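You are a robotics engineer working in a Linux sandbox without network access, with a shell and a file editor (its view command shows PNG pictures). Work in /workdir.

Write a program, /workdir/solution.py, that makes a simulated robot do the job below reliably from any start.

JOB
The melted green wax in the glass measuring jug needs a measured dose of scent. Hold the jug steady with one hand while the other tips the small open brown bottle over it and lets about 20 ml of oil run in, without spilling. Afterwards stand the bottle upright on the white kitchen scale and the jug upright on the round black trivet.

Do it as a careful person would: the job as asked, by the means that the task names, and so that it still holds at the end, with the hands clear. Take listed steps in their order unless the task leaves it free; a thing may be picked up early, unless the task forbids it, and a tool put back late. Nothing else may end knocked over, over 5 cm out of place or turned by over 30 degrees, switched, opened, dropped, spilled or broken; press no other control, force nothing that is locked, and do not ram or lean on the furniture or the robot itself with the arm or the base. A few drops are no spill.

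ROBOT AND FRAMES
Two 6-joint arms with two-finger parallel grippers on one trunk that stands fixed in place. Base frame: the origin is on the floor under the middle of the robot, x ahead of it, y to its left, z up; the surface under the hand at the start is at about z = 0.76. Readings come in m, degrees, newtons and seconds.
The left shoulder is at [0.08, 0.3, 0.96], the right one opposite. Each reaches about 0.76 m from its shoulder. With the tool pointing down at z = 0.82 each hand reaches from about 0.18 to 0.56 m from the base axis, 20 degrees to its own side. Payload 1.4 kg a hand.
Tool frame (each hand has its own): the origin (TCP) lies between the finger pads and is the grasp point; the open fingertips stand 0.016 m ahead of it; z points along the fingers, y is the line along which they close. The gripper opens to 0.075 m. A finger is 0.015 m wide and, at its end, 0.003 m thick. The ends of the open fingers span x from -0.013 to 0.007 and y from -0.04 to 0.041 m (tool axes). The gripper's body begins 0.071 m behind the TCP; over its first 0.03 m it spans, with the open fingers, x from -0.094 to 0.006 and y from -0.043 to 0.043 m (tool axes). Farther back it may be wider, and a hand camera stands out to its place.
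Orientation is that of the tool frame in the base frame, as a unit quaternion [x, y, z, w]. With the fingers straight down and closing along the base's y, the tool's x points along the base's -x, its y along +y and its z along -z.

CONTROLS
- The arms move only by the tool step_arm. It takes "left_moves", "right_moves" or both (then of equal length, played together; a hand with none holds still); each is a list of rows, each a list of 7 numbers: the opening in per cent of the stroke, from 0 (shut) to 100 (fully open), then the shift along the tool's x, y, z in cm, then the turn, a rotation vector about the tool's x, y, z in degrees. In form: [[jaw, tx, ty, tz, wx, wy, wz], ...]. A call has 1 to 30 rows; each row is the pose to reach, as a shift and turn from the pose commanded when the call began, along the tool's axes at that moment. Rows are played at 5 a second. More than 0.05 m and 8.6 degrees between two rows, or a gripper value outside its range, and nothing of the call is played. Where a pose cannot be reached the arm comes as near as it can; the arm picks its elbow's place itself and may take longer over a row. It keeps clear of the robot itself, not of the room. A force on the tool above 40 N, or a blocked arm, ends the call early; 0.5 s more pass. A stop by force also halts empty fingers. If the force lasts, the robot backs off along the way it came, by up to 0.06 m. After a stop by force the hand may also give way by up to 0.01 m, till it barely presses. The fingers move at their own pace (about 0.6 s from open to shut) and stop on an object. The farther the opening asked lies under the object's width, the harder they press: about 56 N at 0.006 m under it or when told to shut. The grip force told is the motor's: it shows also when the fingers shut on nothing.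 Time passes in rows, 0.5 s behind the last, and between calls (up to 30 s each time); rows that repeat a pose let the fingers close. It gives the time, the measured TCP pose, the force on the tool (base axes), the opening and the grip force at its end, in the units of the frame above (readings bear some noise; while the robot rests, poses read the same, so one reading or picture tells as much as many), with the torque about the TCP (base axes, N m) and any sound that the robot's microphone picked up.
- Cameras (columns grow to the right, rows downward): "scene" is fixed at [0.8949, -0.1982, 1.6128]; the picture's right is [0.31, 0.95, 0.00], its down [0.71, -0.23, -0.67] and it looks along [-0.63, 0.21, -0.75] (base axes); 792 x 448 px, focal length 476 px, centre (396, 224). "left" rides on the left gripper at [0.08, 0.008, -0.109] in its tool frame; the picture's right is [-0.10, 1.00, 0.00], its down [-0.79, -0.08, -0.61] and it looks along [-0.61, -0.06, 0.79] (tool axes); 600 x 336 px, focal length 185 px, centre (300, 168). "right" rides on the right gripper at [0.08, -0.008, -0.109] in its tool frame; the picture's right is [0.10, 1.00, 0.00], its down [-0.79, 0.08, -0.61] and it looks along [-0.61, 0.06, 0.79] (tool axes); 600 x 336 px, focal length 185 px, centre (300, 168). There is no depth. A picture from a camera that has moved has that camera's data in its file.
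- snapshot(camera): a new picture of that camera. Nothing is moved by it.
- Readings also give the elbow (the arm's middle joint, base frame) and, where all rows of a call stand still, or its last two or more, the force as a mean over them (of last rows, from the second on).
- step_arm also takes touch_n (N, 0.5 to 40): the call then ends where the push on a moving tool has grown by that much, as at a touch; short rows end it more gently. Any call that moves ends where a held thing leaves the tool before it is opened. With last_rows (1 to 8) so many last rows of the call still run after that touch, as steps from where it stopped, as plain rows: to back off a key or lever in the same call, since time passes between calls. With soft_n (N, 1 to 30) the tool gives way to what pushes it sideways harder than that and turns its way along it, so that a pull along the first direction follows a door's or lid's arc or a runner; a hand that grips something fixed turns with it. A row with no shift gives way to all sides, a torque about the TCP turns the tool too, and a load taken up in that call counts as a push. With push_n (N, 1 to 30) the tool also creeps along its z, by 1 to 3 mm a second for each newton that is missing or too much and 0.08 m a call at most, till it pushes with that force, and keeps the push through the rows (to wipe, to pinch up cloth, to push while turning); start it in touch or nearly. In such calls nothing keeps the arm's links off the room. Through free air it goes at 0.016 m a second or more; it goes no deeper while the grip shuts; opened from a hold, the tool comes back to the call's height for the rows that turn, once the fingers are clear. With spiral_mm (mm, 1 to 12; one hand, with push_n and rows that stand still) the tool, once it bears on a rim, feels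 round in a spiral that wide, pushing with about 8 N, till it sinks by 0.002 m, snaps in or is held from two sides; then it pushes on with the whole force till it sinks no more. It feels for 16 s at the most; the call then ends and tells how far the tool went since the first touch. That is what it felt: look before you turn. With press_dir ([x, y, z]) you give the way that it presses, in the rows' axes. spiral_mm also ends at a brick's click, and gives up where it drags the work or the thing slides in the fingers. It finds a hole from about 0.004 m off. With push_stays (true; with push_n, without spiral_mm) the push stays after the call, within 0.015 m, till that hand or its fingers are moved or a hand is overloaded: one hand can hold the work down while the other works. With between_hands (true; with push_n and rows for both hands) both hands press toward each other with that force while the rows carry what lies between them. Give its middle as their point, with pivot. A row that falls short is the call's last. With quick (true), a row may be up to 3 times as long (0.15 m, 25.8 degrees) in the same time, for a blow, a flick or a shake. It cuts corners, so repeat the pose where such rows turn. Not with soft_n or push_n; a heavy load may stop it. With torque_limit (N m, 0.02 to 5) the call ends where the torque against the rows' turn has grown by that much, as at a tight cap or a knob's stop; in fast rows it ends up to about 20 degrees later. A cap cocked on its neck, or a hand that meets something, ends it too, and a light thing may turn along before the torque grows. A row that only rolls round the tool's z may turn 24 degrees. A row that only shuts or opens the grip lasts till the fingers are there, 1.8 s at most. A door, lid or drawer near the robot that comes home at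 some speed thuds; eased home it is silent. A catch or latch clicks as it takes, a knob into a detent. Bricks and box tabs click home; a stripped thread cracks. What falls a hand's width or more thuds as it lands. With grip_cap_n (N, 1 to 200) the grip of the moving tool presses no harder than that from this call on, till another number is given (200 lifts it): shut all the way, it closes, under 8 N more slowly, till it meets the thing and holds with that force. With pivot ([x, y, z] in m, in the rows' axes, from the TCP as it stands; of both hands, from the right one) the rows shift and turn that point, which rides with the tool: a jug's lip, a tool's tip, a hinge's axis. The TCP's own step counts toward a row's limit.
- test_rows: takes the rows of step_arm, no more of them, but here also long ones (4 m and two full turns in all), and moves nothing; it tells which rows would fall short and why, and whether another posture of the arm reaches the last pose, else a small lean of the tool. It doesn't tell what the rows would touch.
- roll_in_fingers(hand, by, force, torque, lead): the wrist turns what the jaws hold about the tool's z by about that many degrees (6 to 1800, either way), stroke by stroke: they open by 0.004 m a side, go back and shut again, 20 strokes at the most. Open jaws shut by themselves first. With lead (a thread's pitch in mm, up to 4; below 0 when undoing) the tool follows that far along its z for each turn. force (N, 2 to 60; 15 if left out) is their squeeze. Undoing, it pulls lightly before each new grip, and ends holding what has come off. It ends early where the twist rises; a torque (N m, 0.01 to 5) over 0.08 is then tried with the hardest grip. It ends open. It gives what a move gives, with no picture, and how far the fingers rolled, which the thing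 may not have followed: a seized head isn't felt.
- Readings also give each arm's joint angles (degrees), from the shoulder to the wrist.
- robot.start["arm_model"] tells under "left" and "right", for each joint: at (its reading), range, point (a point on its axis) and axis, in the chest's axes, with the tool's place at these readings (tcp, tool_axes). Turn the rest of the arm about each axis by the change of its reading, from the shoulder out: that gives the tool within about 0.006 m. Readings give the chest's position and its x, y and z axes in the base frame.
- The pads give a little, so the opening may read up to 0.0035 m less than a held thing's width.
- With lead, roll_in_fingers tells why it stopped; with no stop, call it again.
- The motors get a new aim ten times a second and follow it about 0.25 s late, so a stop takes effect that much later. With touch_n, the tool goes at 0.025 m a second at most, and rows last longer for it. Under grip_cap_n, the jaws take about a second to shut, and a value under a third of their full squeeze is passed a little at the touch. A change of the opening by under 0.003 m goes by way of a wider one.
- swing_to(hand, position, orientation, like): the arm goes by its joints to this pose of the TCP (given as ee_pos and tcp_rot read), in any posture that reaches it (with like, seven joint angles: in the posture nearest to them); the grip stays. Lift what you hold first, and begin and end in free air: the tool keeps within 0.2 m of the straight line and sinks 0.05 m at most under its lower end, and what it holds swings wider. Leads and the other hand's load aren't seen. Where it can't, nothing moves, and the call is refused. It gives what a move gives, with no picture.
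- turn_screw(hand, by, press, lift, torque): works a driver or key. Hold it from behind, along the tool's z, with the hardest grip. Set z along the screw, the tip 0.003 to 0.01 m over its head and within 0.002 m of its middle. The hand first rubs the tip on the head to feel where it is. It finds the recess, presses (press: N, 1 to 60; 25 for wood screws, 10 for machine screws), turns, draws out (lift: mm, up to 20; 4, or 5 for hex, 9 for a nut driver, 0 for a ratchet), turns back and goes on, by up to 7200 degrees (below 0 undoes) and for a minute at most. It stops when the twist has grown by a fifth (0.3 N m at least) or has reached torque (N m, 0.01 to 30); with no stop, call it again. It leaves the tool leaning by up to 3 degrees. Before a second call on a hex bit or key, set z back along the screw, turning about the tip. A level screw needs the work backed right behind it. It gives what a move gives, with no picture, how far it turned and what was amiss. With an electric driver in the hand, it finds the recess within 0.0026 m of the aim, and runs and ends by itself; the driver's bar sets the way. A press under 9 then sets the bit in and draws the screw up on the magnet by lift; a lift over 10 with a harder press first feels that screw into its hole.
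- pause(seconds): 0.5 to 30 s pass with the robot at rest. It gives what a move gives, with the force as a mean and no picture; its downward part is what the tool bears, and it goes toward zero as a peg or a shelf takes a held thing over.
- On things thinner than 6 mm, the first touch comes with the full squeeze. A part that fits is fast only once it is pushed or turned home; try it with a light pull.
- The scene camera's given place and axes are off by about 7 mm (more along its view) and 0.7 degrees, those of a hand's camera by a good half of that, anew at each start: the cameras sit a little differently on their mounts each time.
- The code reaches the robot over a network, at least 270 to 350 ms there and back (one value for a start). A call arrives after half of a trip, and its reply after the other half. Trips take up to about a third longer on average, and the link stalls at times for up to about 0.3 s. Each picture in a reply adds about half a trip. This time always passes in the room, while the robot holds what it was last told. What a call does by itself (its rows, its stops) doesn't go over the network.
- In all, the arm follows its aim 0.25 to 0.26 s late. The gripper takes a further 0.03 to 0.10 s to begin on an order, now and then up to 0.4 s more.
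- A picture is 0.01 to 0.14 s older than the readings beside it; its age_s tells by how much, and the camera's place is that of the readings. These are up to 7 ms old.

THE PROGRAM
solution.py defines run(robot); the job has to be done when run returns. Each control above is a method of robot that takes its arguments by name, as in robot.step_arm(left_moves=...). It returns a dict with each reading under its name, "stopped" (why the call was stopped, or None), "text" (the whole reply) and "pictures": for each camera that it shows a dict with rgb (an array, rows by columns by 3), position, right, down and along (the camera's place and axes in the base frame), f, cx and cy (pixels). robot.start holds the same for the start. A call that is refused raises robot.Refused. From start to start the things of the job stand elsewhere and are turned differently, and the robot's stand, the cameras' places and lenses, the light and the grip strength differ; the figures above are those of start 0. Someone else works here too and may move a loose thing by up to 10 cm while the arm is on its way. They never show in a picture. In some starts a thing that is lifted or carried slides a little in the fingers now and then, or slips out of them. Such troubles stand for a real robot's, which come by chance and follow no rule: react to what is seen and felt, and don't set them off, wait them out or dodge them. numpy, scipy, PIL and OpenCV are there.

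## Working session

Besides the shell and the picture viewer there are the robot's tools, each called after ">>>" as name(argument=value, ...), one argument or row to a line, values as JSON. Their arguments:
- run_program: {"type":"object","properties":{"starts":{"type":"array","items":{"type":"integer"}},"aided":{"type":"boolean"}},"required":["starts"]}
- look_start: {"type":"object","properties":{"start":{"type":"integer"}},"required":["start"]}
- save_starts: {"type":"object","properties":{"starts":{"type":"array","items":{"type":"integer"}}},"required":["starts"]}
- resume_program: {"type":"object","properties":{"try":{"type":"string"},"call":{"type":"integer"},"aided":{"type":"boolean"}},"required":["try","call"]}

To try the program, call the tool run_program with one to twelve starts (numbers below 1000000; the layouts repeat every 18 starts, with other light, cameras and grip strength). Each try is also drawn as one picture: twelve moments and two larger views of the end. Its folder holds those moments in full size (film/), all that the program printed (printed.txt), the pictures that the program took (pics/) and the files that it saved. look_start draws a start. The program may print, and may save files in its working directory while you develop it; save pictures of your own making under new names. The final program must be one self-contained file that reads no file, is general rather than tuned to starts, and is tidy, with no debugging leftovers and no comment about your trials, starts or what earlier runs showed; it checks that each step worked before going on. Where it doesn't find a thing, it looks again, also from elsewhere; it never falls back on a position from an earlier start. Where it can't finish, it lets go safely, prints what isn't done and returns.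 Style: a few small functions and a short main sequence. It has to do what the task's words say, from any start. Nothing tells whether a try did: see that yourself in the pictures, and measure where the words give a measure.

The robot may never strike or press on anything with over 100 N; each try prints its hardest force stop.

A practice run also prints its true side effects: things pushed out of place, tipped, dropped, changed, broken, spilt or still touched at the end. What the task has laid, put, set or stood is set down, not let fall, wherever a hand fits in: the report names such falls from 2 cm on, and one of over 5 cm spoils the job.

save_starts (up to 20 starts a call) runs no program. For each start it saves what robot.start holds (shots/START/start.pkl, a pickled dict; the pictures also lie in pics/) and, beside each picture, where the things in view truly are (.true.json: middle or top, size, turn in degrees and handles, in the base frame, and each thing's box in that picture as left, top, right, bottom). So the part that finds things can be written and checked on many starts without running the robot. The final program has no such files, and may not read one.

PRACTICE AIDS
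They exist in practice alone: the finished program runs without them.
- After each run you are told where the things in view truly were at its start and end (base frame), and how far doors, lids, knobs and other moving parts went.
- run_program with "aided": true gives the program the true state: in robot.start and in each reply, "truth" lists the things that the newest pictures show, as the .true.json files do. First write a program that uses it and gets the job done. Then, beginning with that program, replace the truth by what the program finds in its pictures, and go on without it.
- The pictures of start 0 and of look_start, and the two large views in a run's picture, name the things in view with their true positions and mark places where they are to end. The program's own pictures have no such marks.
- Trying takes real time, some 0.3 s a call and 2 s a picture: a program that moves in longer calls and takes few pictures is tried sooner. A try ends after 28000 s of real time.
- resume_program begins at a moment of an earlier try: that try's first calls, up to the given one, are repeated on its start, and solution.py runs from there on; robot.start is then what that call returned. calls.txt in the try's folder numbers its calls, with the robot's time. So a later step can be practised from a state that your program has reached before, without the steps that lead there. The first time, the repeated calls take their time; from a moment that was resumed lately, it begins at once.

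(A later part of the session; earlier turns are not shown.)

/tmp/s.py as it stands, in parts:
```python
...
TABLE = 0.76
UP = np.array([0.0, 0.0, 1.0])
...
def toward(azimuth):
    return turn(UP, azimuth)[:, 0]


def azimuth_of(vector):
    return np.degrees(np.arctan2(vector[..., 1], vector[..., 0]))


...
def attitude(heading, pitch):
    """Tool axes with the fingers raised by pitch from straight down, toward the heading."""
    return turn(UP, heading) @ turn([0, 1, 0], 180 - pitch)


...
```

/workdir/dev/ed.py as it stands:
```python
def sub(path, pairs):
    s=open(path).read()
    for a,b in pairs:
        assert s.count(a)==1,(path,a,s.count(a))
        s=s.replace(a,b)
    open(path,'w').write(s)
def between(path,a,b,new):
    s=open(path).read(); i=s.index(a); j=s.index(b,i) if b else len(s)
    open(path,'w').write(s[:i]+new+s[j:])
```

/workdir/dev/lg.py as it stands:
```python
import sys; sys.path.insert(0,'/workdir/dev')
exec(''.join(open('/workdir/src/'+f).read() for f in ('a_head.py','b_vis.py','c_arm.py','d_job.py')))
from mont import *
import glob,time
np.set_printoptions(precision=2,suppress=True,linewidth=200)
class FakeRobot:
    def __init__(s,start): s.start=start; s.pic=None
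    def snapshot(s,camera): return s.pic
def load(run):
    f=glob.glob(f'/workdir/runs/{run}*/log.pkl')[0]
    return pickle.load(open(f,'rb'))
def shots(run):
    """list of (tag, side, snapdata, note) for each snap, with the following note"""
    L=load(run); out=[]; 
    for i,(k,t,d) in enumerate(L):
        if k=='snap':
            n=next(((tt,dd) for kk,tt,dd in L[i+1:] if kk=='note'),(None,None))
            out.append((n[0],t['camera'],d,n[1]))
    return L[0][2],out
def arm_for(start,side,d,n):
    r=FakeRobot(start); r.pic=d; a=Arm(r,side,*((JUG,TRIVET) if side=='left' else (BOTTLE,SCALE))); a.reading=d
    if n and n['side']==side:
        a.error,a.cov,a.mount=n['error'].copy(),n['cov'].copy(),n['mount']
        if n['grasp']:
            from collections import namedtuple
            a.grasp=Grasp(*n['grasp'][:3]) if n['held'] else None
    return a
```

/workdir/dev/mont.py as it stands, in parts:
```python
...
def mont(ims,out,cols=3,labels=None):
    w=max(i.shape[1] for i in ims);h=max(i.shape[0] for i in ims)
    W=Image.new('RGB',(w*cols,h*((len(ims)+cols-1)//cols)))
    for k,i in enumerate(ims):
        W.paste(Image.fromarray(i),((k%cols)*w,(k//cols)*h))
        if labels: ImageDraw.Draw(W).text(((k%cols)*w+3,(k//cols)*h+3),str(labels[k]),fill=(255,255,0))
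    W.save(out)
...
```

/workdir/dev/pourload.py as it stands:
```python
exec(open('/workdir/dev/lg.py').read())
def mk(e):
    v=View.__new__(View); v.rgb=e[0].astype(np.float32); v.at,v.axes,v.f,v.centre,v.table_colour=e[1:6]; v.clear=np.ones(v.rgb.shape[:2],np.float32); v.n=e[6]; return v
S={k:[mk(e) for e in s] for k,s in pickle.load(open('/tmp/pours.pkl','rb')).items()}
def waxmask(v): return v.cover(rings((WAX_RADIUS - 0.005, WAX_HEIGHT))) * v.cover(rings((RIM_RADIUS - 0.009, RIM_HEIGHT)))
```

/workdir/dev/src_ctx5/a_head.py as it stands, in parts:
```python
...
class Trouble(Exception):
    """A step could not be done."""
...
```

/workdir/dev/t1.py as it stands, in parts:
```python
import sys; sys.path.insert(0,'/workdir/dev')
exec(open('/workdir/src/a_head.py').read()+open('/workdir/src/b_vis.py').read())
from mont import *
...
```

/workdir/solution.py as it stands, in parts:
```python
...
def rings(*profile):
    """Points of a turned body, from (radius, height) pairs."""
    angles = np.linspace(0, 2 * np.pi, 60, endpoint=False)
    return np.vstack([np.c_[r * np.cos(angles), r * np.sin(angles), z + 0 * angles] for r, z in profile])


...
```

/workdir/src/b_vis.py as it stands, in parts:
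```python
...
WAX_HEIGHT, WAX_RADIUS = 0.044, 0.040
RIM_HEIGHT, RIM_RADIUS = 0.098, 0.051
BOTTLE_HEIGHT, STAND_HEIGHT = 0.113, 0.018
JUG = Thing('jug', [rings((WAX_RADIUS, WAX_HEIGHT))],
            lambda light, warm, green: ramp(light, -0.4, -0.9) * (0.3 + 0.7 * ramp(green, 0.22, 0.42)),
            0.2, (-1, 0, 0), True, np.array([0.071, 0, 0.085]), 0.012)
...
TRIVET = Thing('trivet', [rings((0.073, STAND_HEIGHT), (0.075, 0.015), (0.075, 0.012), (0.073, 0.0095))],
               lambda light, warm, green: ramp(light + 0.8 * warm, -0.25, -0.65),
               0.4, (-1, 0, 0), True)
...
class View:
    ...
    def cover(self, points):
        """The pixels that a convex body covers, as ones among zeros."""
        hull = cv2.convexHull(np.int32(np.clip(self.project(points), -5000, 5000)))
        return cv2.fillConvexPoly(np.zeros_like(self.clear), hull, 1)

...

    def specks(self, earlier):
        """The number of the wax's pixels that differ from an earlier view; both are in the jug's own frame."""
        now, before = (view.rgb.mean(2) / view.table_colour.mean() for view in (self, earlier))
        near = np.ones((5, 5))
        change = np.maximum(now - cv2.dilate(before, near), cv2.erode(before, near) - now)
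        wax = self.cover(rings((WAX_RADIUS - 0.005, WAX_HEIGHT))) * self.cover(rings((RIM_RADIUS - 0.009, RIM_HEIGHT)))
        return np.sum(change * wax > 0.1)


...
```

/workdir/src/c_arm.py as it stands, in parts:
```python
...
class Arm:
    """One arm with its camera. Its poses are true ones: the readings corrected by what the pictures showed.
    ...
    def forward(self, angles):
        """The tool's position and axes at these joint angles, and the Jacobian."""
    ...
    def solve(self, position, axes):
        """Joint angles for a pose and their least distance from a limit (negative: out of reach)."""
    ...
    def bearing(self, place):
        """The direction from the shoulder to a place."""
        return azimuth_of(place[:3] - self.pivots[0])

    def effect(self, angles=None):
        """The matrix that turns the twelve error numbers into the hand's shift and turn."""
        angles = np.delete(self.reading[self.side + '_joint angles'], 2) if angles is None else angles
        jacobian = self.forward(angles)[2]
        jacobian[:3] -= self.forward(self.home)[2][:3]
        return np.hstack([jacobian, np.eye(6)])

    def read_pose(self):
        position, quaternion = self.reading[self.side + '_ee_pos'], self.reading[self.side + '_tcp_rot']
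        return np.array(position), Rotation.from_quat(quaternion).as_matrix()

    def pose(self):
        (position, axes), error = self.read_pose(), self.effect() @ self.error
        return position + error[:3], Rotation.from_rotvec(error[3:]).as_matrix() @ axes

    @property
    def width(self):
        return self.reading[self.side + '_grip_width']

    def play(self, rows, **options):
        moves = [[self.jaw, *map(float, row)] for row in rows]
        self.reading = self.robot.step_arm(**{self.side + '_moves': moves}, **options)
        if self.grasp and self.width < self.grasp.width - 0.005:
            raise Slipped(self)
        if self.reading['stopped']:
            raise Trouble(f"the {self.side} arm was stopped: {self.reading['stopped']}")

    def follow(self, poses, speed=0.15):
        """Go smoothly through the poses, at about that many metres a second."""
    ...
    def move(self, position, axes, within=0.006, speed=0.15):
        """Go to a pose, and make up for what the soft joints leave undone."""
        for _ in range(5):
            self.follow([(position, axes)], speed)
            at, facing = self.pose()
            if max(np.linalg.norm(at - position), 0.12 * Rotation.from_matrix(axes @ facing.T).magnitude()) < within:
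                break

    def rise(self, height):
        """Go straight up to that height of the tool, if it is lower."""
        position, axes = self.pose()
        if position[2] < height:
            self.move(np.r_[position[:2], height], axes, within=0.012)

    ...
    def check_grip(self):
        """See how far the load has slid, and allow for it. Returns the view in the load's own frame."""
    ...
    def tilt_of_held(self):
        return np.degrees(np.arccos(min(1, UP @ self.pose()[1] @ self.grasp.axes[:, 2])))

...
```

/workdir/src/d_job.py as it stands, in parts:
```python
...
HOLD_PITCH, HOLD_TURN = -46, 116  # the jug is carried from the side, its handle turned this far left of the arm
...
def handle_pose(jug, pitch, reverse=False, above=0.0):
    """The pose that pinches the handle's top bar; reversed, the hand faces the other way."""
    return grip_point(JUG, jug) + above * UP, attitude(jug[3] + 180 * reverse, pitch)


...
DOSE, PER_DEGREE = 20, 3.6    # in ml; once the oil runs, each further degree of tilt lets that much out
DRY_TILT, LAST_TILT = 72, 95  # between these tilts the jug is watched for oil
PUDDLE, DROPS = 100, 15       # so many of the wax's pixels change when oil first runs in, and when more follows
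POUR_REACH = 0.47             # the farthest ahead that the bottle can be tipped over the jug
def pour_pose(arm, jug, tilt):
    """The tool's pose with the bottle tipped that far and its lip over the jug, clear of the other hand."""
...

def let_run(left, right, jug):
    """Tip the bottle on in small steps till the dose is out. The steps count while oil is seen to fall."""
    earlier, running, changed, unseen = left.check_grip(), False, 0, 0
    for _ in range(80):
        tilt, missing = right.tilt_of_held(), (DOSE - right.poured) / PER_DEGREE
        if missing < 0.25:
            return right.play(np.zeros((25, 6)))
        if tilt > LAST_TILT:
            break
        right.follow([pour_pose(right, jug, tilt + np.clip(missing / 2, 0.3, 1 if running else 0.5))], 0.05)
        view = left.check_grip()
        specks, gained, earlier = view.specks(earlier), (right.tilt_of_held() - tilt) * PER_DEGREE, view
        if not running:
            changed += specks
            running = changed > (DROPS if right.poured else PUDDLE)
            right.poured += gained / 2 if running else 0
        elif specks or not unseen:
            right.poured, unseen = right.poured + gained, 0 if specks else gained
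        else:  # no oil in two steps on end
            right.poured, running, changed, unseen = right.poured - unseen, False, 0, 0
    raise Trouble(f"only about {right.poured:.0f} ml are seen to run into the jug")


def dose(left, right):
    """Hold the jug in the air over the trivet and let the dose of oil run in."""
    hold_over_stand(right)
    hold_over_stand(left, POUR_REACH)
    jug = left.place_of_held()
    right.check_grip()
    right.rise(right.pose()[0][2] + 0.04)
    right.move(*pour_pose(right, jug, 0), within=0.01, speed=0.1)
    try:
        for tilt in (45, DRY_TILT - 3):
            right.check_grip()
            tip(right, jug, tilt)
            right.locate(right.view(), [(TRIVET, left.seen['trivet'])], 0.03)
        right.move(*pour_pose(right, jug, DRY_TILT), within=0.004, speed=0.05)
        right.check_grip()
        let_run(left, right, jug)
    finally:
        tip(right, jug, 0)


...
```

View /tmp/m.png

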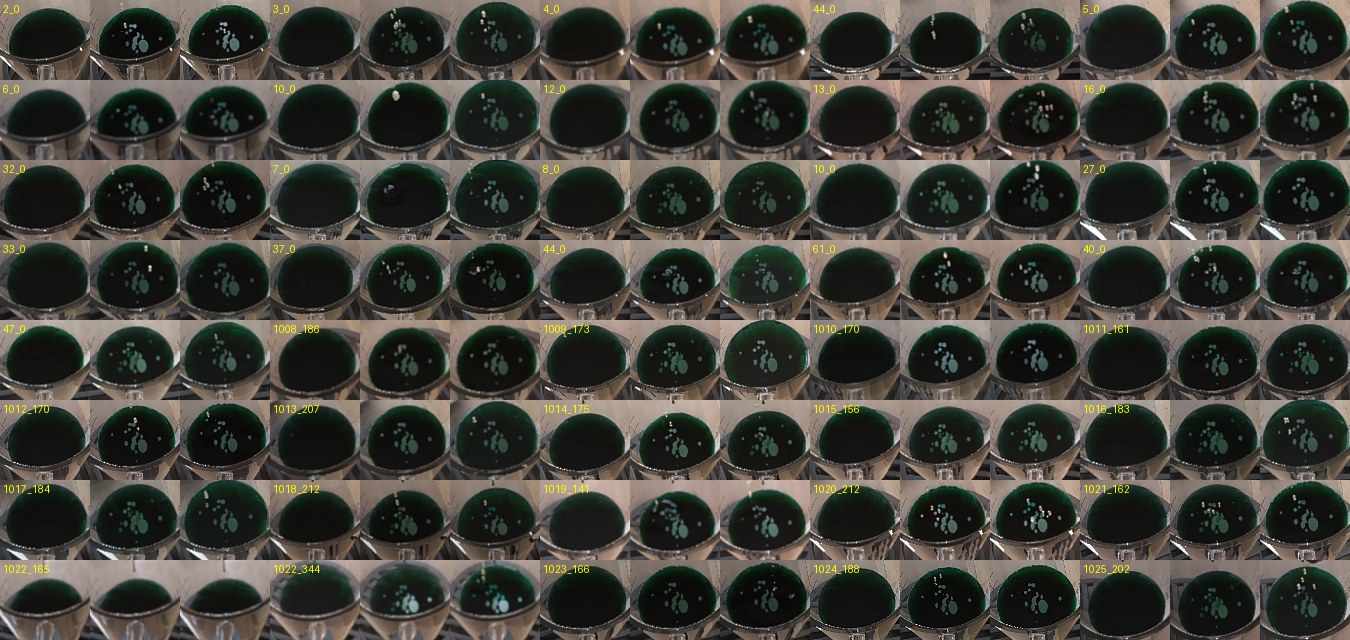

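```bash
cd /workdir; python3 - <<'EOF'
exec(open('/workdir/dev/pourload.py').read())
def spots(v,half=False,thr=0.12):
    red,green,_=np.moveaxis(v.rgb/v.table_colour,2,0)
    pale=cv2.morphologyEx(cv2.GaussianBlur(green,(0,0),0.8),cv2.MORPH_TOPHAT,np.ones((15,15)))
    m=waxmask(v)
    if half: m=m*v.cover(np.array([[-0.002,-.06,WAX_HEIGHT],[-0.002,.06,WAX_HEIGHT],[-.06,.06,WAX_HEIGHT],[-.06,-.06,WAX_HEIGHT]]))
    return int(np.sum((pale*m>thr)&(green>1.25*red)))
for k,s in S.items():
    sp=[0]+[b.specks(a) for a,b in zip(s,s[1:])]
    f=next((i for i,x in enumerate(np.cumsum(sp)) if x>70),len(s)-1)
    if k.endswith('1022_344'): f=14
    a=[spots(v) for v in s]; h=[spots(v,True) for v in s]
    print('%-14s'%k[4:],'dry max',max(a[:f-1]),'|',a[f-1],'*',*a[f:],'| half',max(h[:f-1]),min(h[f:]))
print([spots(v) for v in S['022_start1022_344']])
EOF
```

```text
start2_0       dry max 0 | 0 * 384 461 447 442 461 486 408 | half 0 153
start3_0       dry max 0 | 0 * 503 371 391 374 355 394 397 394 | half 0 135
start4_0       dry max 0 | 0 * 455 464 494 465 643 734 528 478 479 | half 0 144
start44_0      dry max 0 | 3 * 368 253 193 269 257 233 267 279 | half 0 74
start5_0       dry max 0 | 0 * 440 438 431 411 480 445 449 454 447 | half 0 134
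start6_0       dry max 0 | 0 * 415 454 453 420 430 470 474 492 | half 0 180
start10_0      dry max 0 | 0 * 13 409 422 436 433 437 422 420 | half 0 13
start12_0      dry max 0 | 0 * 459 464 470 476 445 488 491 478 | half 0 212
start13_0      dry max 0 | 0 * 529 427 417 466 397 452 | half 0 145
start16_0      dry max 0 | 0 * 480 482 483 478 493 491 455 500 | half 0 219
start32_0      dry max 0 | 0 * 434 376 424 561 391 464 462 | half 0 106
start7_0       dry max 0 | 10 * 544 448 415 469 433 437 451 | half 0 136
start8_0       dry max 0 | 0 * 498 332 349 366 352 357 364 | half 0 91
start10_0      dry max 0 | 0 * 544 479 538 498 471 474 479 | half 0 220
start27_0      dry max 0 | 0 * 472 490 583 581 494 494 | half 0 217
start33_0      dry max 0 | 0 * 418 351 345 474 443 475 466 450 | half 0 133
start37_0      dry max 0 | 0 * 368 375 517 370 368 416 | half 0 131
start44_0      dry max 0 | 0 * 400 386 440 406 397 381 | half 0 123
start61_0      dry max 0 | 0 * 442 401 419 486 438 450 452 448 441 | half 0 135
start40_0      dry max 0 | 0 * 414 360 394 491 455 427 438 | half 0 131
start47_0      dry max 0 | 0 * 505 395 391 385 392 393 409 | half 0 164
start1008_186  dry max 0 | 0 * 370 397 407 367 409 323 413 | half 0 127
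start1009_173  dry max 0 | 3 * 511 360 381 389 380 379 393 | half 0 119
start1010_170  dry max 0 | 0 * 450 432 467 464 526 473 479 | half 0 165
start1011_161  dry max 0 | 0 * 357 461 337 356 368 366 355 511 | half 0 112
start1012_170  dry max 0 | 0 * 370 387 372 427 435 380 392 386 | half 0 139
start1013_207  dry max 5 | 4 * 409 367 370 366 378 346 364 363 | half 5 122
start1014_175  dry max 0 | 0 * 100 84 101 99 81 101 160 | half 0 73
start1015_156  dry max 0 | 0 * 459 358 348 362 364 365 339 480 475 | half 0 117
start1016_183  dry max 0 | 0 * 544 401 397 398 418 415 424 | half 0 138
start1017_184  dry max 0 | 0 * 542 398 396 393 397 | half 0 152
start1018_212  dry max 0 | 0 * 309 231 263 227 239 257 219 | half 0 82
start1019_141  dry max 0 | 0 * 257 172 230 179 262 222 | half 0 95
start1020_212  dry max 0 | 0 * 404 419 410 387 384 433 411 411 | half 0 134
start1021_162  dry max 0 | 0 * 479 406 437 418 401 397 | half 0 161
start1022_165  dry max 0 | 0 * 0 | half 0 0
start1022_344  dry max 255 | 0 * 159 177 180 191 189 | half 157 156
start1023_166  dry max 0 | 0 * 370 356 386 483 418 390 395 | half 0 127
start1024_188  dry max 0 | 0 * 286 272 281 281 282 325 297 290 | half 0 72
start1025_202  dry max 0 | 0 * 219 138 167 166 155 171 | half 0 80
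[0, 0, 0, 255, 0, 0, 0, 0, 0, 0, 0, 0, 0, 0, 159, 177, 180, 191, 189]
```

```bash
cd /workdir; python3 - <<'EOF'
exec(open('/workdir/dev/lg.py').read())
from PIL import Image
ns=[235,244,246,249,251,254,264,268,271,273,275,277,279,287,290]
ims=[cv2.resize(np.array(Image.open(f'/workdir/runs/022_start1022/pics/{n}_left.png').convert('RGB')),None,fx=0.75,fy=0.75,interpolation=cv2.INTER_AREA) for n in ns]
mont(ims,'/tmp/m.png',3,[str(n) for n in ns])
EOF
```

```text
(no output)
```

View /tmp/m.png

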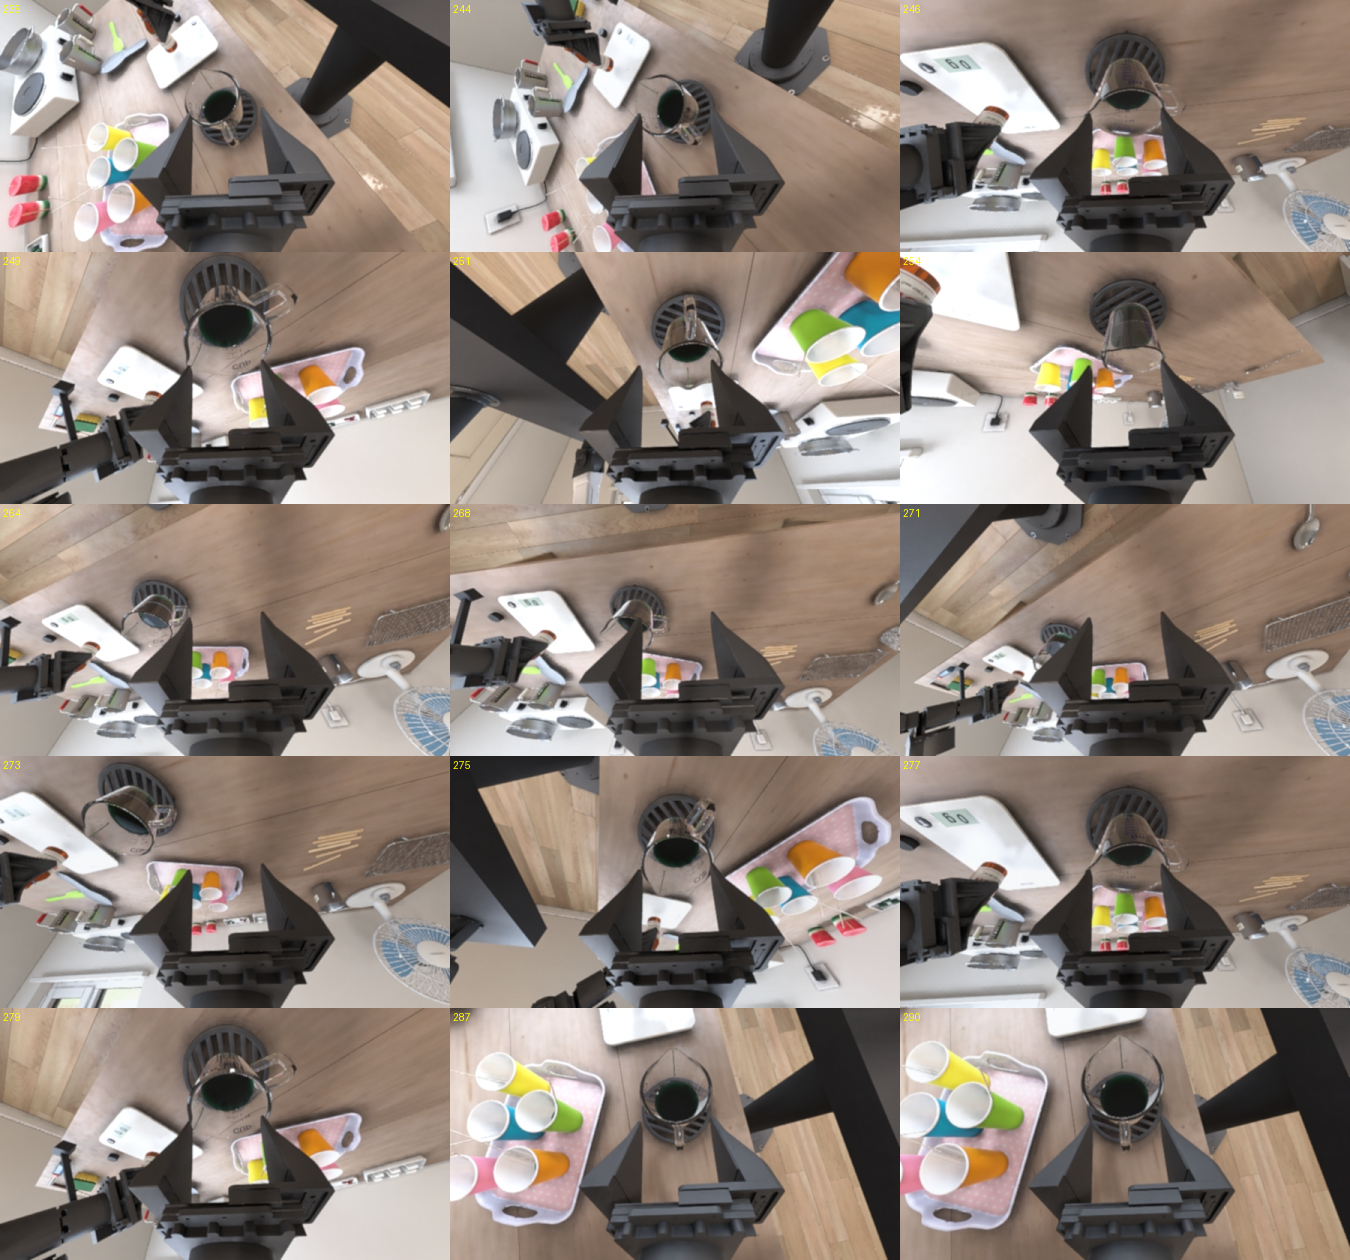

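```bash
cd /workdir; cat > dev/campose.py <<'EOF'
exec(open('/workdir/dev/lg.py').read())
import json,os
st=pickle.load(open('/workdir/shots/0/start.pkl','rb'))
arm=Arm(FakeRobot(st),'left',JUG,TRIVET)
CA=Rotation.from_matrix(np.array([[-0.10,1,0],[-0.79,-0.08,-0.61],[-0.61,-0.06,0.79]])).as_matrix()
def tool(p):
    j=json.load(open(p)); A=Rotation.from_matrix(np.array([j['right'],j['down'],j['along']])).as_matrix()
    R=A.T@CA; return np.array(j['position'])-R@np.array([0.08,0.008,-0.109]),R
def show(p):
    pos,R=tool(p); ang,m=arm.solve(pos,R)
    print(p.split('/')[-3][4:],os.path.basename(p),np.round(pos,3).tolist(),'heading %.0f pitch %.0f roll %.0f'%(azimuth_of(R[:,1])-90,np.degrees(np.arctan2(R[:,2]@toward(azimuth_of(R[:,1])-90),-R[2,2])),np.degrees(np.arcsin(R[2,1]))),np.round(ang),'%.0f'%m)
if __name__=='__main__':
    print(arm.limits.tolist())
    for n in (175,235,244,246,249,251,254,264,400,470,490): show(f'/workdir/runs/022_start1022/pics/{n}_left.json')
    for f in sorted(glob.glob('/workdir/runs/02[12]*')): show(sorted(glob.glob(f+'/pics/*_left.json'))[-1])
EOF
python3 dev/campose.py; ls runs/022_start1022/film
```

```text
[[-148.0, 173.0], [-88.0, 118.0], [2.0, 175.0], [-88.0, 88.0], [2.0, 178.0], [-118.0, 118.0]]
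start1022 175_left.json [0.47, 0.095, 0.881] heading 81 pitch -61 roll 4 [ 5. 54. 79. 58. 30. 83.] 28
start1022 235_left.json [0.453, 0.11, 0.961] heading 65 pitch -55 roll -10 [ 5. 52. 60. 87. 37. 56.] 1
start1022 244_left.json [0.439, 0.097, 0.954] heading 46 pitch -46 roll -23 [ 9. 52. 55. 88. 43. 40.] 0
start1022 246_left.json [0.411, 0.025, 0.92] heading -1 pitch 12 roll 2 [38. 42. 60. 70. 99. 36.] 18
start1022 249_left.json [0.445, 0.031, 0.906] heading -35 pitch 4 roll 0 [35. 63. 24. 89. 90. -0.] -1
start1022 251_left.json [0.443, 0.09, 0.94] heading -95 pitch 14 roll -5 [ 28.  43.  53.  82.  75. -66.] 6
start1022 254_left.json [0.392, -0.027, 0.93] heading 34 pitch 30 roll 5 [ 50.  52.  41.  88. 121.  84.] -0
start1022 264_left.json [0.4, 0.22, 1.006] heading -15 pitch 1 roll 1 [14. 28. 64. 87. 91. -1.] 1
start1022 400_left.json [0.468, 0.09, 0.883] heading 81 pitch -48 roll 5 [ 8. 49. 78. 59. 42. 88.] 29
start1022 470_left.json [0.472, 0.089, 0.886] heading 81 pitch -60 roll 5 [ 6. 53. 78. 58. 30. 85.] 28
start1022 490_left.json [0.436, 0.077, 0.959] heading 53 pitch -51 roll -16 [11. 53. 56. 87. 40. 49.] 1
start1008 326_left.json [0.283, 0.031, 0.991] heading -49 pitch 10 roll -0 [50. 18. 80. 72. 90.  1.] 16
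start1009 336_left.json [0.415, 0.036, 0.962] heading 26 pitch -26 roll -19 [22. 51. 46. 88. 59. 43.] 0
start1010 318_left.json [0.437, 0.04, 0.962] heading 44 pitch -37 roll -16 [18. 54. 43. 89. 51. 54.] -1
start1011 311_left.json [0.404, 0.008, 0.992] heading -39 pitch 13 roll -1 [40. 43. 41. 82. 89.  1.] 6
start1012 311_left.json [0.316, 0.053, 0.95] heading -46 pitch 5 roll -0 [44. 24. 82. 70. 90. -2.] 18
start1013 338_left.json [0.298, -0.012, 0.993] heading -55 pitch 9 roll 0 [53. 30. 63. 79. 90. -2.] 9
start1014 323_left.json [0.436, 0.038, 0.961] heading 40 pitch -40 roll -21 [18. 55. 44. 88. 48. 48.] 0
start1015 324_left.json [0.374, 0.047, 0.991] heading -37 pitch 10 roll -3 [38. 31. 61. 78. 88.  1.] 10
start1016 315_left.json [0.383, 0.042, 0.987] heading -41 pitch 8 roll 0 [39. 37. 54. 82. 90. -2.] 6
start1017 284_left.json [0.335, 0.05, 0.986] heading -44 pitch 7 roll -2 [42. 26. 70. 77. 88. -2.] 11
start1018 349_left.json [0.295, 0.059, 0.987] heading -45 pitch 11 roll -2 [45. 14. 86. 69. 88. -0.] 19
start1019 334_left.json [0.408, 0.039, 0.995] heading -38 pitch 15 roll -1 [36. 35. 54. 76. 88. -2.] 12
start1020 360_left.json [0.322, 0.006, 0.993] heading -43 pitch 14 roll -1 [48. 25. 71. 71. 90.  5.] 17
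start1021 285_left.json [0.293, 0.091, 0.959] heading -40 pitch 11 roll 0 [ 42.   8. 100.  61.  91.   2.] 27
start1022 490_left.json [0.436, 0.077, 0.959] heading 53 pitch -51 roll -16 [11. 53. 56. 87. 40. 49.] 1
start1023 309_left.json [0.291, 0.104, 0.96] heading -40 pitch 11 roll 2 [ 41.   6. 102.  61.  92.   1.] 27
start1024 338_left.json [0.293, 0.097, 0.957] heading -43 pitch 9 roll -1 [41. 10. 98. 63. 89. -2.] 25
start1025 385_left.json [0.483, 0.123, 0.965] heading 56 pitch -37 roll -16 [ 6. 53. 45. 88. 51. 54.] 0
00_0s.png
01_67s.png
02_159s.png
03_250s.png
04_341s.png
05_454s.png
06_487s.png
07_609s.png
08_633s.png
09_667s.png
10_688s.png
11_724s.png
```

```bash
cd /workdir; cat > /tmp/t.py <<'EOF'
__name__='x'
exec(open('/workdir/dev/campose.py').read())
def slerp_margin(poses):
    m=99
    for (p,R),(q,S_) in zip(poses,poses[1:]):
        sl=Slerp([0,1],Rotation.from_matrix([R,S_]))
        for s in np.linspace(0,1,9): m=min(m,arm.solve(p+(q-p)*s,sl(s).as_matrix())[1])
    return m
for tx,ty in [(0.325,-0.012),(0.345,0.02),(0.375,-0.03),(0.384,0.05),(0.46,0.02),(0.46,-0.03),(0.52,0.068),(0.52,-0.02),(0.42,0.2)]:
  for pitch in (-46,-60):
    place=np.array([tx,ty,TABLE+STAND_HEIGHT,0]); place[3]=arm.bearing(place)+HOLD_TURN; h=arm.bearing(place)
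    p,R=handle_pose(place,pitch); out=[]
    for z0,goal in ((TABLE+0.2,(place[:3]-0.11*toward(h)+0.17*UP,attitude(h,8))),(TABLE+0.19,(np.array([0.40,0.22,TABLE+0.24]),attitude(-15,5)))):
        p=np.r_[p[:2],z0]; a,m0=arm.solve(p,R); b,m1=arm.solve(*goal)
        way=[arm.forward(a+s*(b-a))[:2] for s in np.linspace(0,1,5)]
        out.append('m0 %3.0f m1 %3.0f straight %3.0f joint %3.0f dz %s'%(m0,m1,slerp_margin([(p,R),goal]),slerp_margin(way),[int(1000*(w[0][2]-TABLE)) for w in way]))
    print(tx,ty,pitch,' | '.join(out))
EOF
python3 /tmp/t.py
```

```text
0.325 -0.012 -46 m0  23 m1  26 straight  12 joint  23 dz [200, 189, 181, 179, 187] | m0  25 m1   8 straight  -2 joint   8 dz [190, 192, 198, 213, 239]
0.325 -0.012 -60 m0  22 m1  26 straight   7 joint  21 dz [200, 186, 175, 173, 187] | m0  23 m1   8 straight  -6 joint   8 dz [190, 188, 191, 207, 239]
0.345 0.02 -46 m0  23 m1  27 straight  12 joint  23 dz [200, 189, 181, 179, 187] | m0  25 m1   8 straight  -1 joint   8 dz [190, 192, 198, 213, 239]
0.345 0.02 -60 m0  21 m1  27 straight   7 joint  20 dz [200, 186, 175, 174, 187] | m0  23 m1   8 straight  -5 joint   8 dz [190, 187, 191, 207, 239]
0.375 -0.03 -46 m0  22 m1  24 straight   7 joint  22 dz [200, 189, 180, 178, 187] | m0  24 m1   8 straight  -4 joint   8 dz [190, 193, 200, 214, 239]
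0.375 -0.03 -60 m0  23 m1  24 straight   2 joint  22 dz [200, 185, 174, 172, 187] | m0  25 m1   8 straight  -9 joint   8 dz [190, 190, 193, 208, 239]
0.384 0.05 -46 m0  23 m1  26 straight  12 joint  23 dz [200, 189, 181, 179, 187] | m0  25 m1   8 straight  -1 joint   8 dz [190, 192, 198, 213, 239]
0.384 0.05 -60 m0  22 m1  26 straight   7 joint  21 dz [200, 186, 175, 173, 187] | m0  23 m1   8 straight  -6 joint   8 dz [190, 188, 191, 207, 239]
0.46 0.02 -46 m0  21 m1  21 straight   1 joint  19 dz [200, 189, 180, 178, 187] | m0  23 m1   8 straight  -7 joint   8 dz [190, 195, 202, 215, 239]
0.46 0.02 -60 m0  23 m1  21 straight  -5 joint  20 dz [200, 185, 173, 172, 187] | m0  25 m1   8 straight -13 joint   8 dz [190, 191, 196, 210, 239]
0.46 -0.03 -46 m0  17 m1  17 straight -12 joint  16 dz [200, 189, 179, 177, 187] | m0  19 m1   8 straight -11 joint   7 dz [190, 196, 204, 217, 239]
0.46 -0.03 -60 m0  21 m1  17 straight -inf joint  16 dz [200, 185, 173, 171, 187] | m0  23 m1   8 straight -19 joint   7 dz [190, 193, 198, 211, 239]
0.52 0.068 -46 m0  18 m1  17 straight  -9 joint  16 dz [200, 189, 179, 177, 187] | m0  20 m1   8 straight -11 joint   8 dz [190, 196, 204, 217, 239]
0.52 0.068 -60 m0  22 m1  17 straight -inf joint  17 dz [200, 185, 173, 171, 187] | m0  23 m1   8 straight -19 joint   7 dz [190, 193, 198, 211, 239]
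0.52 -0.02 -46 m0   8 m1   8 straight -inf joint   5 dz [200, 188, 179, 177, 187] | m0  11 m1   8 straight -inf joint   7 dz [190, 200, 209, 221, 239]
0.52 -0.02 -60 m0 -inf m1   8 straight -inf joint -inf dz [68, 97, 118, 144, 187] | m0 -inf m1   8 straight -inf joint -37 dz [48, 109, 157, 198, 239]
0.42 0.2 -46 m0  22 m1  27 straight  13 joint  22 dz [200, 190, 181, 179, 187] | m0  25 m1   8 straight   2 joint   8 dz [190, 191, 198, 213, 239]
0.42 0.2 -60 m0  19 m1  27 straight   9 joint  19 dz [200, 187, 176, 174, 187] | m0  21 m1   8 straight  -1 joint   8 dz [190, 187, 190, 206, 239]
```

```bash
cd /workdir; cp solution.py dev/solution_v3.py; cp -r src dev/src_ctx6; sed -i 's/way=\[arm.forward(a+s\*(b-a))\[:2\] for s/way=[(p+s*(goal[0]-p),arm.forward(a+s*(b-a))[1]) for s/' /tmp/t.py; python3 /tmp/t.py | sed 's/dz \[[^]]*\]//g'
python3 - <<'EOF'
exec(open('/workdir/dev/ed.py').read())
sub('/workdir/src/b_vis.py',[
('''    def specks(self, earlier):
        """The number of the wax's pixels that differ from an earlier view; both are in the jug's own frame."""
''','''    def wax(self):
        """The pixels that show the wax through the jug's mouth; the view is in the jug's own frame."""
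        return self.cover(rings((WAX_RADIUS - 0.005, WAX_HEIGHT))) * self.cover(rings((RIM_RADIUS - 0.009, RIM_HEIGHT)))

    def spots(self):
        """The number of the wax's pixels that lie in pale green spots, as floating oil makes them."""
        red, green, _ = np.moveaxis(self.rgb / self.table_colour, 2, 0)
        pale = cv2.morphologyEx(cv2.GaussianBlur(green, (0, 0), 0.8), cv2.MORPH_TOPHAT, np.ones((15, 15)))
        return np.sum((pale * self.wax() > 0.12) & (green > 1.25 * red))

    def specks(self, earlier):
        """The number of the wax's pixels that differ from an earlier view, as they do while oil falls."""
'''),
('''        wax = self.cover(rings((WAX_RADIUS - 0.005, WAX_HEIGHT))) * self.cover(rings((RIM_RADIUS - 0.009, RIM_HEIGHT)))
        return np.sum(change * wax > 0.1)''','''        return np.sum(change * self.wax() > 0.1)''')])
sub('/workdir/src/c_arm.py',[
('''        angles = np.delete(self.reading[self.side + '_joint angles'], 2) if angles is None else angles
        jacobian = self.forward(angles)[2]
''','''        jacobian = self.forward(self.angles if angles is None else angles)[2]
'''),
('''    @property
    def width(self):''','''    @property
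    def angles(self):
        return np.delete(self.reading[self.side + '_joint angles'], 2)

    @property
    def width(self):'''),
('''    def rise(self, height):''','''    def swing(self, position, axes):
        """Go to a viewpoint, turning the hand as an even turn of all joints would: that keeps them off their limits."""
        line, joints = np.linspace(self.pose()[0], position, 5), np.linspace(self.angles, self.solve(position, axes)[0], 5)
        self.follow([(point, self.forward(angles)[1]) for point, angles in zip(line[1:4], joints[1:4])] + [(position, axes)])

    def rise(self, height):''')])
EOF
grep -n "within=0.03" src/*.py
```

```text
0.325 -0.012 -46 m0  23 m1  26 straight  12 joint  18  | m0  25 m1   8 straight  -2 joint   7 
0.325 -0.012 -60 m0  22 m1  26 straight   7 joint  13  | m0  23 m1   8 straight  -6 joint   5 
0.345 0.02 -46 m0  23 m1  27 straight  12 joint  18  | m0  25 m1   8 straight  -1 joint   7 
0.345 0.02 -60 m0  21 m1  27 straight   7 joint  13  | m0  23 m1   8 straight  -5 joint   5 
0.375 -0.03 -46 m0  22 m1  24 straight   7 joint  16  | m0  24 m1   8 straight  -4 joint   7 
0.375 -0.03 -60 m0  23 m1  24 straight   2 joint  12  | m0  25 m1   8 straight  -9 joint   6 
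0.384 0.05 -46 m0  23 m1  26 straight  12 joint  18  | m0  25 m1   8 straight  -1 joint   7 
0.384 0.05 -60 m0  22 m1  26 straight   7 joint  13  | m0  23 m1   8 straight  -6 joint   5 
0.46 0.02 -46 m0  21 m1  21 straight   1 joint  13  | m0  23 m1   8 straight  -7 joint   6 
0.46 0.02 -60 m0  23 m1  21 straight  -5 joint  10  | m0  25 m1   8 straight -13 joint   5 
0.46 -0.03 -46 m0  17 m1  17 straight -12 joint   8  | m0  19 m1   8 straight -11 joint   6 
0.46 -0.03 -60 m0  21 m1  17 straight -inf joint   6  | m0  23 m1   8 straight -19 joint   6 
0.52 0.068 -46 m0  18 m1  17 straight  -9 joint   8  | m0  20 m1   8 straight -11 joint   6 
0.52 0.068 -60 m0  22 m1  17 straight -inf joint   7  | m0  23 m1   8 straight -19 joint   4 
0.52 -0.02 -46 m0   8 m1   8 straight -inf joint -inf  | m0  11 m1   8 straight -inf joint   5 
0.52 -0.02 -60 m0 -inf m1   8 straight -inf joint -inf  | m0 -inf m1   8 straight -inf joint -inf 
0.42 0.2 -46 m0  22 m1  27 straight  13 joint  18  | m0  25 m1   8 straight   2 joint   7 
0.42 0.2 -60 m0  19 m1  27 straight   9 joint  13  | m0  21 m1   8 straight  -1 joint   4 
src/d_job.py:13:        arm.move(np.array([x, y, TABLE + 0.24]), attitude(heading, pitch), within=0.03)
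src/d_job.py:60:        arm.move(*max(poses, key=lambda pose: min(8, arm.margin(pose))), within=0.03)
src/d_job.py:181:        arm.move(place[:3] - back * toward(heading) + height * UP, attitude(heading, 8), within=0.03)
```

```bash
cd /workdir; python3 - <<'EOF'
exec(open('/workdir/dev/ed.py').read())
between('/workdir/src/c_arm.py','    def swing(self','    def rise(self','''    def swing(self, position, axes):
        """Go straight to a viewpoint. The hand turns as if all joints turned evenly, so that none meets its limit."""
        points = np.linspace(self.pose()[0], position, 5)[1:]
        postures = np.linspace(self.angles, self.solve(position, axes)[0], 5)[1:]
        self.follow([(point, self.forward(angles)[1]) for point, angles in zip(points, postures)])

''')
sub('/workdir/src/d_job.py',[
("arm.move(np.array([x, y, TABLE + 0.24]), attitude(heading, pitch), within=0.03)","arm.swing(np.array([x, y, TABLE + 0.24]), attitude(heading, pitch))"),
("arm.move(place[:3] - back * toward(heading) + height * UP, attitude(heading, 8), within=0.03)","arm.swing(place[:3] - back * toward(heading) + height * UP, attitude(heading, 8))"),
("PUDDLE, DROPS = 100, 15       # so many of the wax's pixels change when oil first runs in, and when more follows",
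 "SPOTS, DROPS = 40, 15         # so many of the wax's pixels show the first oil, and so many change when more follows")])
between('/workdir/src/d_job.py','def let_run(','def dose(','''def settled_view(left):
    """A view of the wax once it has had time to settle; sloshing wax glints much like oil."""
    left.play(np.zeros((12, 6)))
    return left.check_grip()


def let_run(left, right, jug):
    """Tip the bottle on in small steps till the dose is out. The steps count while oil is seen to fall."""
    view, running, changed, unseen = left.check_grip(), False, 0, []
    for _ in range(80):
        tilt, missing = right.tilt_of_held(), (DOSE - right.poured) / PER_DEGREE
        if missing < 0.25:
            return right.play(np.zeros((25, 6)))
        if tilt > LAST_TILT:
            break
        right.follow([pour_pose(right, jug, tilt + np.clip(missing / 2, 0.3, 1 if running else 0.5))], 0.05)
        gained = (right.tilt_of_held() - tilt) * PER_DEGREE
        right.poured += gained * running
        earlier, grasp, view = view, left.grasp, left.check_grip()
        if left.grasp is not grasp:  # the jug has swung in the fingers, so this view tells nothing
            view = settled_view(left)
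        elif running:
            unseen = [] if view.specks(earlier) else [*unseen, gained]
            if len(unseen) > 1:  # the oil has stopped
                right.poured, running, changed, unseen = right.poured - sum(unseen), False, 0, []
        else:
            changed += view.specks(earlier)
            running = changed > DROPS if right.poured else view.spots() > SPOTS and settled_view(left).spots() > SPOTS
            right.poured += gained / 2 * running
    raise Trouble(f"only about {right.poured:.0f} ml are seen to run into the jug")


''')
EOF
cat > dev/build.py <<'EOF'
import sys
parts=['a_head.py','b_vis.py','c_arm.py','d_job.py']
s=''.join(open('/workdir/src/'+f).read() for f in parts).rstrip()+'\n'
for extra in sys.argv[1:]: s+=open('/workdir/'+extra).read()
open('/workdir/solution.py','w').write(s)
print(len(s.split('\n')),'lines; too long:',[i+1 for i,l in enumerate(s.split('\n')) if len(l)>120][:5] if len(sys.argv)==1 else '-')
EOF
python3 dev/build.py; diff dev/solution_v3.py solution.py; python3 -m pyflakes solution.py 2>/dev/null; cat dev/z_inject.py
```

```text
902 lines; too long: []
257a258,267
>     def wax(self):
>         """The pixels that show the wax through the jug's mouth; the view is in the jug's own frame."""
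>         return self.cover(rings((WAX_RADIUS - 0.005, WAX_HEIGHT))) * self.cover(rings((RIM_RADIUS - 0.009, RIM_HEIGHT)))
> 
>     def spots(self):
>         """The number of the wax's pixels that lie in pale green spots, as floating oil makes them."""
>         red, green, _ = np.moveaxis(self.rgb / self.table_colour, 2, 0)
>         pale = cv2.morphologyEx(cv2.GaussianBlur(green, (0, 0), 0.8), cv2.MORPH_TOPHAT, np.ones((15, 15)))
>         return np.sum((pale * self.wax() > 0.12) & (green > 1.25 * red))
> 
259c269
<         """The number of the wax's pixels that differ from an earlier view; both are in the jug's own frame."""
---
>         """The number of the wax's pixels that differ from an earlier view, as they do while oil falls."""
263,264c273
<         wax = self.cover(rings((WAX_RADIUS - 0.005, WAX_HEIGHT))) * self.cover(rings((RIM_RADIUS - 0.009, RIM_HEIGHT)))
<         return np.sum(change * wax > 0.1)
---
>         return np.sum(change * self.wax() > 0.1)
386,387c395
<         angles = np.delete(self.reading[self.side + '_joint angles'], 2) if angles is None else angles
<         jacobian = self.forward(angles)[2]
---
>         jacobian = self.forward(self.angles if angles is None else angles)[2]
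399a408,411
>     def angles(self):
>         return np.delete(self.reading[self.side + '_joint angles'], 2)
> 
>     @property
436a449,454
>     def swing(self, position, axes):
>         """Go straight to a viewpoint. The hand turns as if all joints turned evenly, so that none meets its limit."""
>         points = np.linspace(self.pose()[0], position, 5)[1:]
>         postures = np.linspace(self.angles, self.solve(position, axes)[0], 5)[1:]
>         self.follow([(point, self.forward(angles)[1]) for point, angles in zip(points, postures)])
> 
585c603
<         arm.move(np.array([x, y, TABLE + 0.24]), attitude(heading, pitch), within=0.03)
---
>         arm.swing(np.array([x, y, TABLE + 0.24]), attitude(heading, pitch))
753c771
<         arm.move(place[:3] - back * toward(heading) + height * UP, attitude(heading, 8), within=0.03)
---
>         arm.swing(place[:3] - back * toward(heading) + height * UP, attitude(heading, 8))
778c796
< PUDDLE, DROPS = 100, 15       # so many of the wax's pixels change when oil first runs in, and when more follows
---
> SPOTS, DROPS = 40, 15         # so many of the wax's pixels show the first oil, and so many change when more follows
796a815,820
> def settled_view(left):
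>     """A view of the wax once it has had time to settle; sloshing wax glints much like oil."""
>     left.play(np.zeros((12, 6)))
>     return left.check_grip()
> 
> 
799c823
<     earlier, running, changed, unseen = left.check_grip(), False, 0, 0
---
>     view, running, changed, unseen = left.check_grip(), False, 0, []
807,816c831,843
<         view = left.check_grip()
<         specks, gained, earlier = view.specks(earlier), (right.tilt_of_held() - tilt) * PER_DEGREE, view
<         if not running:
<             changed += specks
<             running = changed > (DROPS if right.poured else PUDDLE)
<             right.poured += gained / 2 if running else 0
<         elif specks or not unseen:
<             right.poured, unseen = right.poured + gained, 0 if specks else gained
<         else:  # no oil in two steps on end
<             right.poured, running, changed, unseen = right.poured - unseen, False, 0, 0
---
>         gained = (right.tilt_of_held() - tilt) * PER_DEGREE
>         right.poured += gained * running
>         earlier, grasp, view = view, left.grasp, left.check_grip()
>         if left.grasp is not grasp:  # the jug has swung in the fingers, so this view tells nothing
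>             view = settled_view(left)
>         elif running:
>             unseen = [] if view.specks(earlier) else [*unseen, gained]
>             if len(unseen) > 1:  # the oil has stopped
>                 right.poured, running, changed, unseen = right.poured - sum(unseen), False, 0, []
>         else:
>             changed += view.specks(earlier)
>             running = changed > DROPS if right.poured else view.spots() > SPOTS and settled_view(left).spots() > SPOTS
>             right.poured += gained / 2 * running

# ---- DEV: pretend that things were moved
_s=survey; _n={}
def survey(arm):
    r=_s(arm); _n[arm.side]=_n.get(arm.side,0)+1
    if _n[arm.side]==1: r=r+([0.03,-0.085,0,0] if arm.side=='right' else [-0.05,0.07,0,0]); TEXT.append('   >> inject load')
    return r
_fj=find_jug
def find_jug(arm):
    r=_fj(arm); _n['fj']=_n.get('fj',0)+1
    if _n['fj']==1: r=r+[0.03,0.06,0,0]; TEXT.append('   >> inject jug')
    return r
_w2=Arm.watch_stand
def w2(arm):
    k=arm.side+'w'; _n[k]=_n.get(k,0)+1
    if _n[k]==(3 if arm.side=='right' else 7):
        arm.seen[arm.stand.name]=arm.seen[arm.stand.name]+[0.06,-0.07,0,0]; TEXT.append('   >> inject stand')
    _w2(arm)
Arm.watch_stand=w2
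```

```bash
cd /workdir; python3 dev/build.py src/z_dev.py; python3 -c "import ast;ast.parse(open('solution.py').read())"
```

```text
966 lines; too long: -
```

>>> run_program(
  starts=[1022,1025],
  aided=true,
)

```text
start 1022: the program ran to its end; ended at 453 s after 311 calls; force stops 0; side effects: none; picture: runs/023_start1022/film.png
truly, at the start (base frame, m): glass measuring jug middle [0.433, 0.244, 0.809], turned 174.0 degrees; fragrance oil bottle middle [0.45, -0.123, 0.816], turned -161.0 degrees; kitchen scale pan top [0.498, -0.25, 0.778], turned -90.0 degrees; trivet top [0.457, 0.019, 0.778], turned 150.0 degrees; kitchen scale tare button middle [0.394, -0.305, 0.779], slid to -0.0 (shut 0.0, open 0.002); kitchen scale middle [0.48, -0.25, 0.769], turned -90.0 degrees; lid middle [0.43, -0.4, 0.768], turned -90.0 degrees; candle lighter middle [0.345, -0.62, 0.774], turned -90.0 degrees; lighter button middle [0.345, -0.593, 0.79], slid to -0.0 (shut 0.0, open 0.004); trivet middle [0.457, 0.019, 0.769], turned 150.0 degrees; spoon rest middle [0.675, -0.42, 0.774], turned -6.0 degrees; sponge middle [0.425, -0.63, 0.776]; craft stick middle [0.67, 0.485, 0.761], turned -92.0 degrees; craft stick middle [0.682, 0.474, 0.761], turned -91.0 degrees; craft stick middle [0.697, 0.491, 0.761], turned -90.0 degrees; craft stick middle [0.712, 0.469, 0.761], turned -88.0 degrees
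truly, at the end (base frame, m): glass measuring jug middle [0.471, 0.035, 0.827], turned -98.0 degrees; fragrance oil bottle middle [0.491, -0.251, 0.834], turned -179.0 degrees; kitchen scale pan top [0.498, -0.25, 0.778], turned -90.0 degrees; trivet top [0.457, 0.019, 0.778], turned 150.0 degrees; kitchen scale tare button middle [0.394, -0.305, 0.779], slid to -0.0 (shut 0.0, open 0.002); kitchen scale middle [0.48, -0.25, 0.769], turned -90.0 degrees; trivet middle [0.457, 0.019, 0.769], turned 150.0 degrees; lid middle [0.43, -0.4, 0.768], turned -90.0 degrees; candle wick middle [0.668, -0.016, 0.828]; wicked paper cup middle [0.696, -0.008, 0.804], turned -50.0 degrees; candle lighter middle [0.345, -0.62, 0.774], turned -90.0 degrees; lighter button middle [0.345, -0.593, 0.79], slid to -0.0 (shut 0.0, open 0.004); wicked paper cup middle [0.737, 0.084, 0.804], turned -10.0 degrees; spoon rest middle [0.675, -0.42, 0.774], turned -6.0 degrees; sponge middle [0.425, -0.63, 0.776]; polka dot tray middle [0.753, 0.021, 0.78], turned -112.0 degrees
truly, parts that move: kitchen scale tare button slides from 0 (shut) to 2 (open) mm: -0 at the start, -0 to -0 on the way, -0 at the end; lighter button slides from 0 (shut) to 4 (open) mm: -0 at the start, -0 to -0 on the way, -0 at the end

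start 1025: the program ran to its end; ended at 776 s after 510 calls; force stops 0; side effects: none; picture: runs/023_start1025/film.png
truly, at the start (base frame, m): glass measuring jug middle [0.451, 0.247, 0.809], turned 138.0 degrees; fragrance oil bottle middle [0.451, -0.112, 0.816], turned -55.0 degrees; kitchen scale pan top [0.548, -0.25, 0.778], turned -90.0 degrees; trivet top [0.519, 0.068, 0.778], turned -94.0 degrees; kitchen scale tare button middle [0.444, -0.305, 0.779], slid to -0.0 (shut 0.0, open 0.002); lid middle [0.48, -0.4, 0.768], turned -90.0 degrees; kitchen scale middle [0.53, -0.25, 0.769], turned -90.0 degrees; trivet middle [0.519, 0.068, 0.769], turned -94.0 degrees; candle lighter middle [0.395, -0.62, 0.774], turned -90.0 degrees; lighter button middle [0.395, -0.593, 0.79], slid to -0.0 (shut 0.0, open 0.004); sponge middle [0.475, -0.63, 0.776]; spoon rest middle [0.725, -0.42, 0.774], turned -6.0 degrees; craft stick middle [0.72, 0.485, 0.761], turned -92.0 degrees; craft stick middle [0.732, 0.474, 0.761], turned -91.0 degrees; spoon middle [0.47, 0.67, 0.769], turned 5.0 degrees; craft stick middle [0.747, 0.491, 0.761], turned -90.0 degrees
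truly, at the end (base frame, m): glass measuring jug middle [0.521, 0.087, 0.827], turned -90.0 degrees; fragrance oil bottle middle [0.553, -0.25, 0.834], turned -69.0 degrees; kitchen scale pan top [0.548, -0.25, 0.778], turned -90.0 degrees; trivet top [0.519, 0.068, 0.778], turned -93.0 degrees; kitchen scale tare button middle [0.444, -0.305, 0.779], slid to -0.0 (shut 0.0, open 0.002); kitchen scale middle [0.53, -0.25, 0.769], turned -90.0 degrees; trivet middle [0.519, 0.068, 0.769], turned -93.0 degrees; lid middle [0.48, -0.4, 0.768], turned -90.0 degrees; candle wick middle [0.718, -0.016, 0.828]; candle lighter middle [0.395, -0.62, 0.774], turned -90.0 degrees; lighter button middle [0.395, -0.593, 0.79], slid to -0.0 (shut 0.0, open 0.004); wicked paper cup middle [0.746, -0.008, 0.804], turned -50.0 degrees; spoon rest middle [0.725, -0.42, 0.774], turned -6.0 degrees; wicked paper cup middle [0.787, 0.084, 0.804], turned -10.0 degrees; sponge middle [0.475, -0.63, 0.776]; wicked paper cup middle [0.817, -0.099, 0.804], turned -65.0 degrees
truly, parts that move: kitchen scale tare button slides from 0 (shut) to 2 (open) mm: -0 at the start, -0 to -0 on the way, -0 at the end; lighter button slides from 0 (shut) to 4 (open) mm: -0 at the start, -0 to -0 on the way, -0 at the end
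Trouble: the jug slipped in the fingers
Trouble: the jug slipped in the fingers
```

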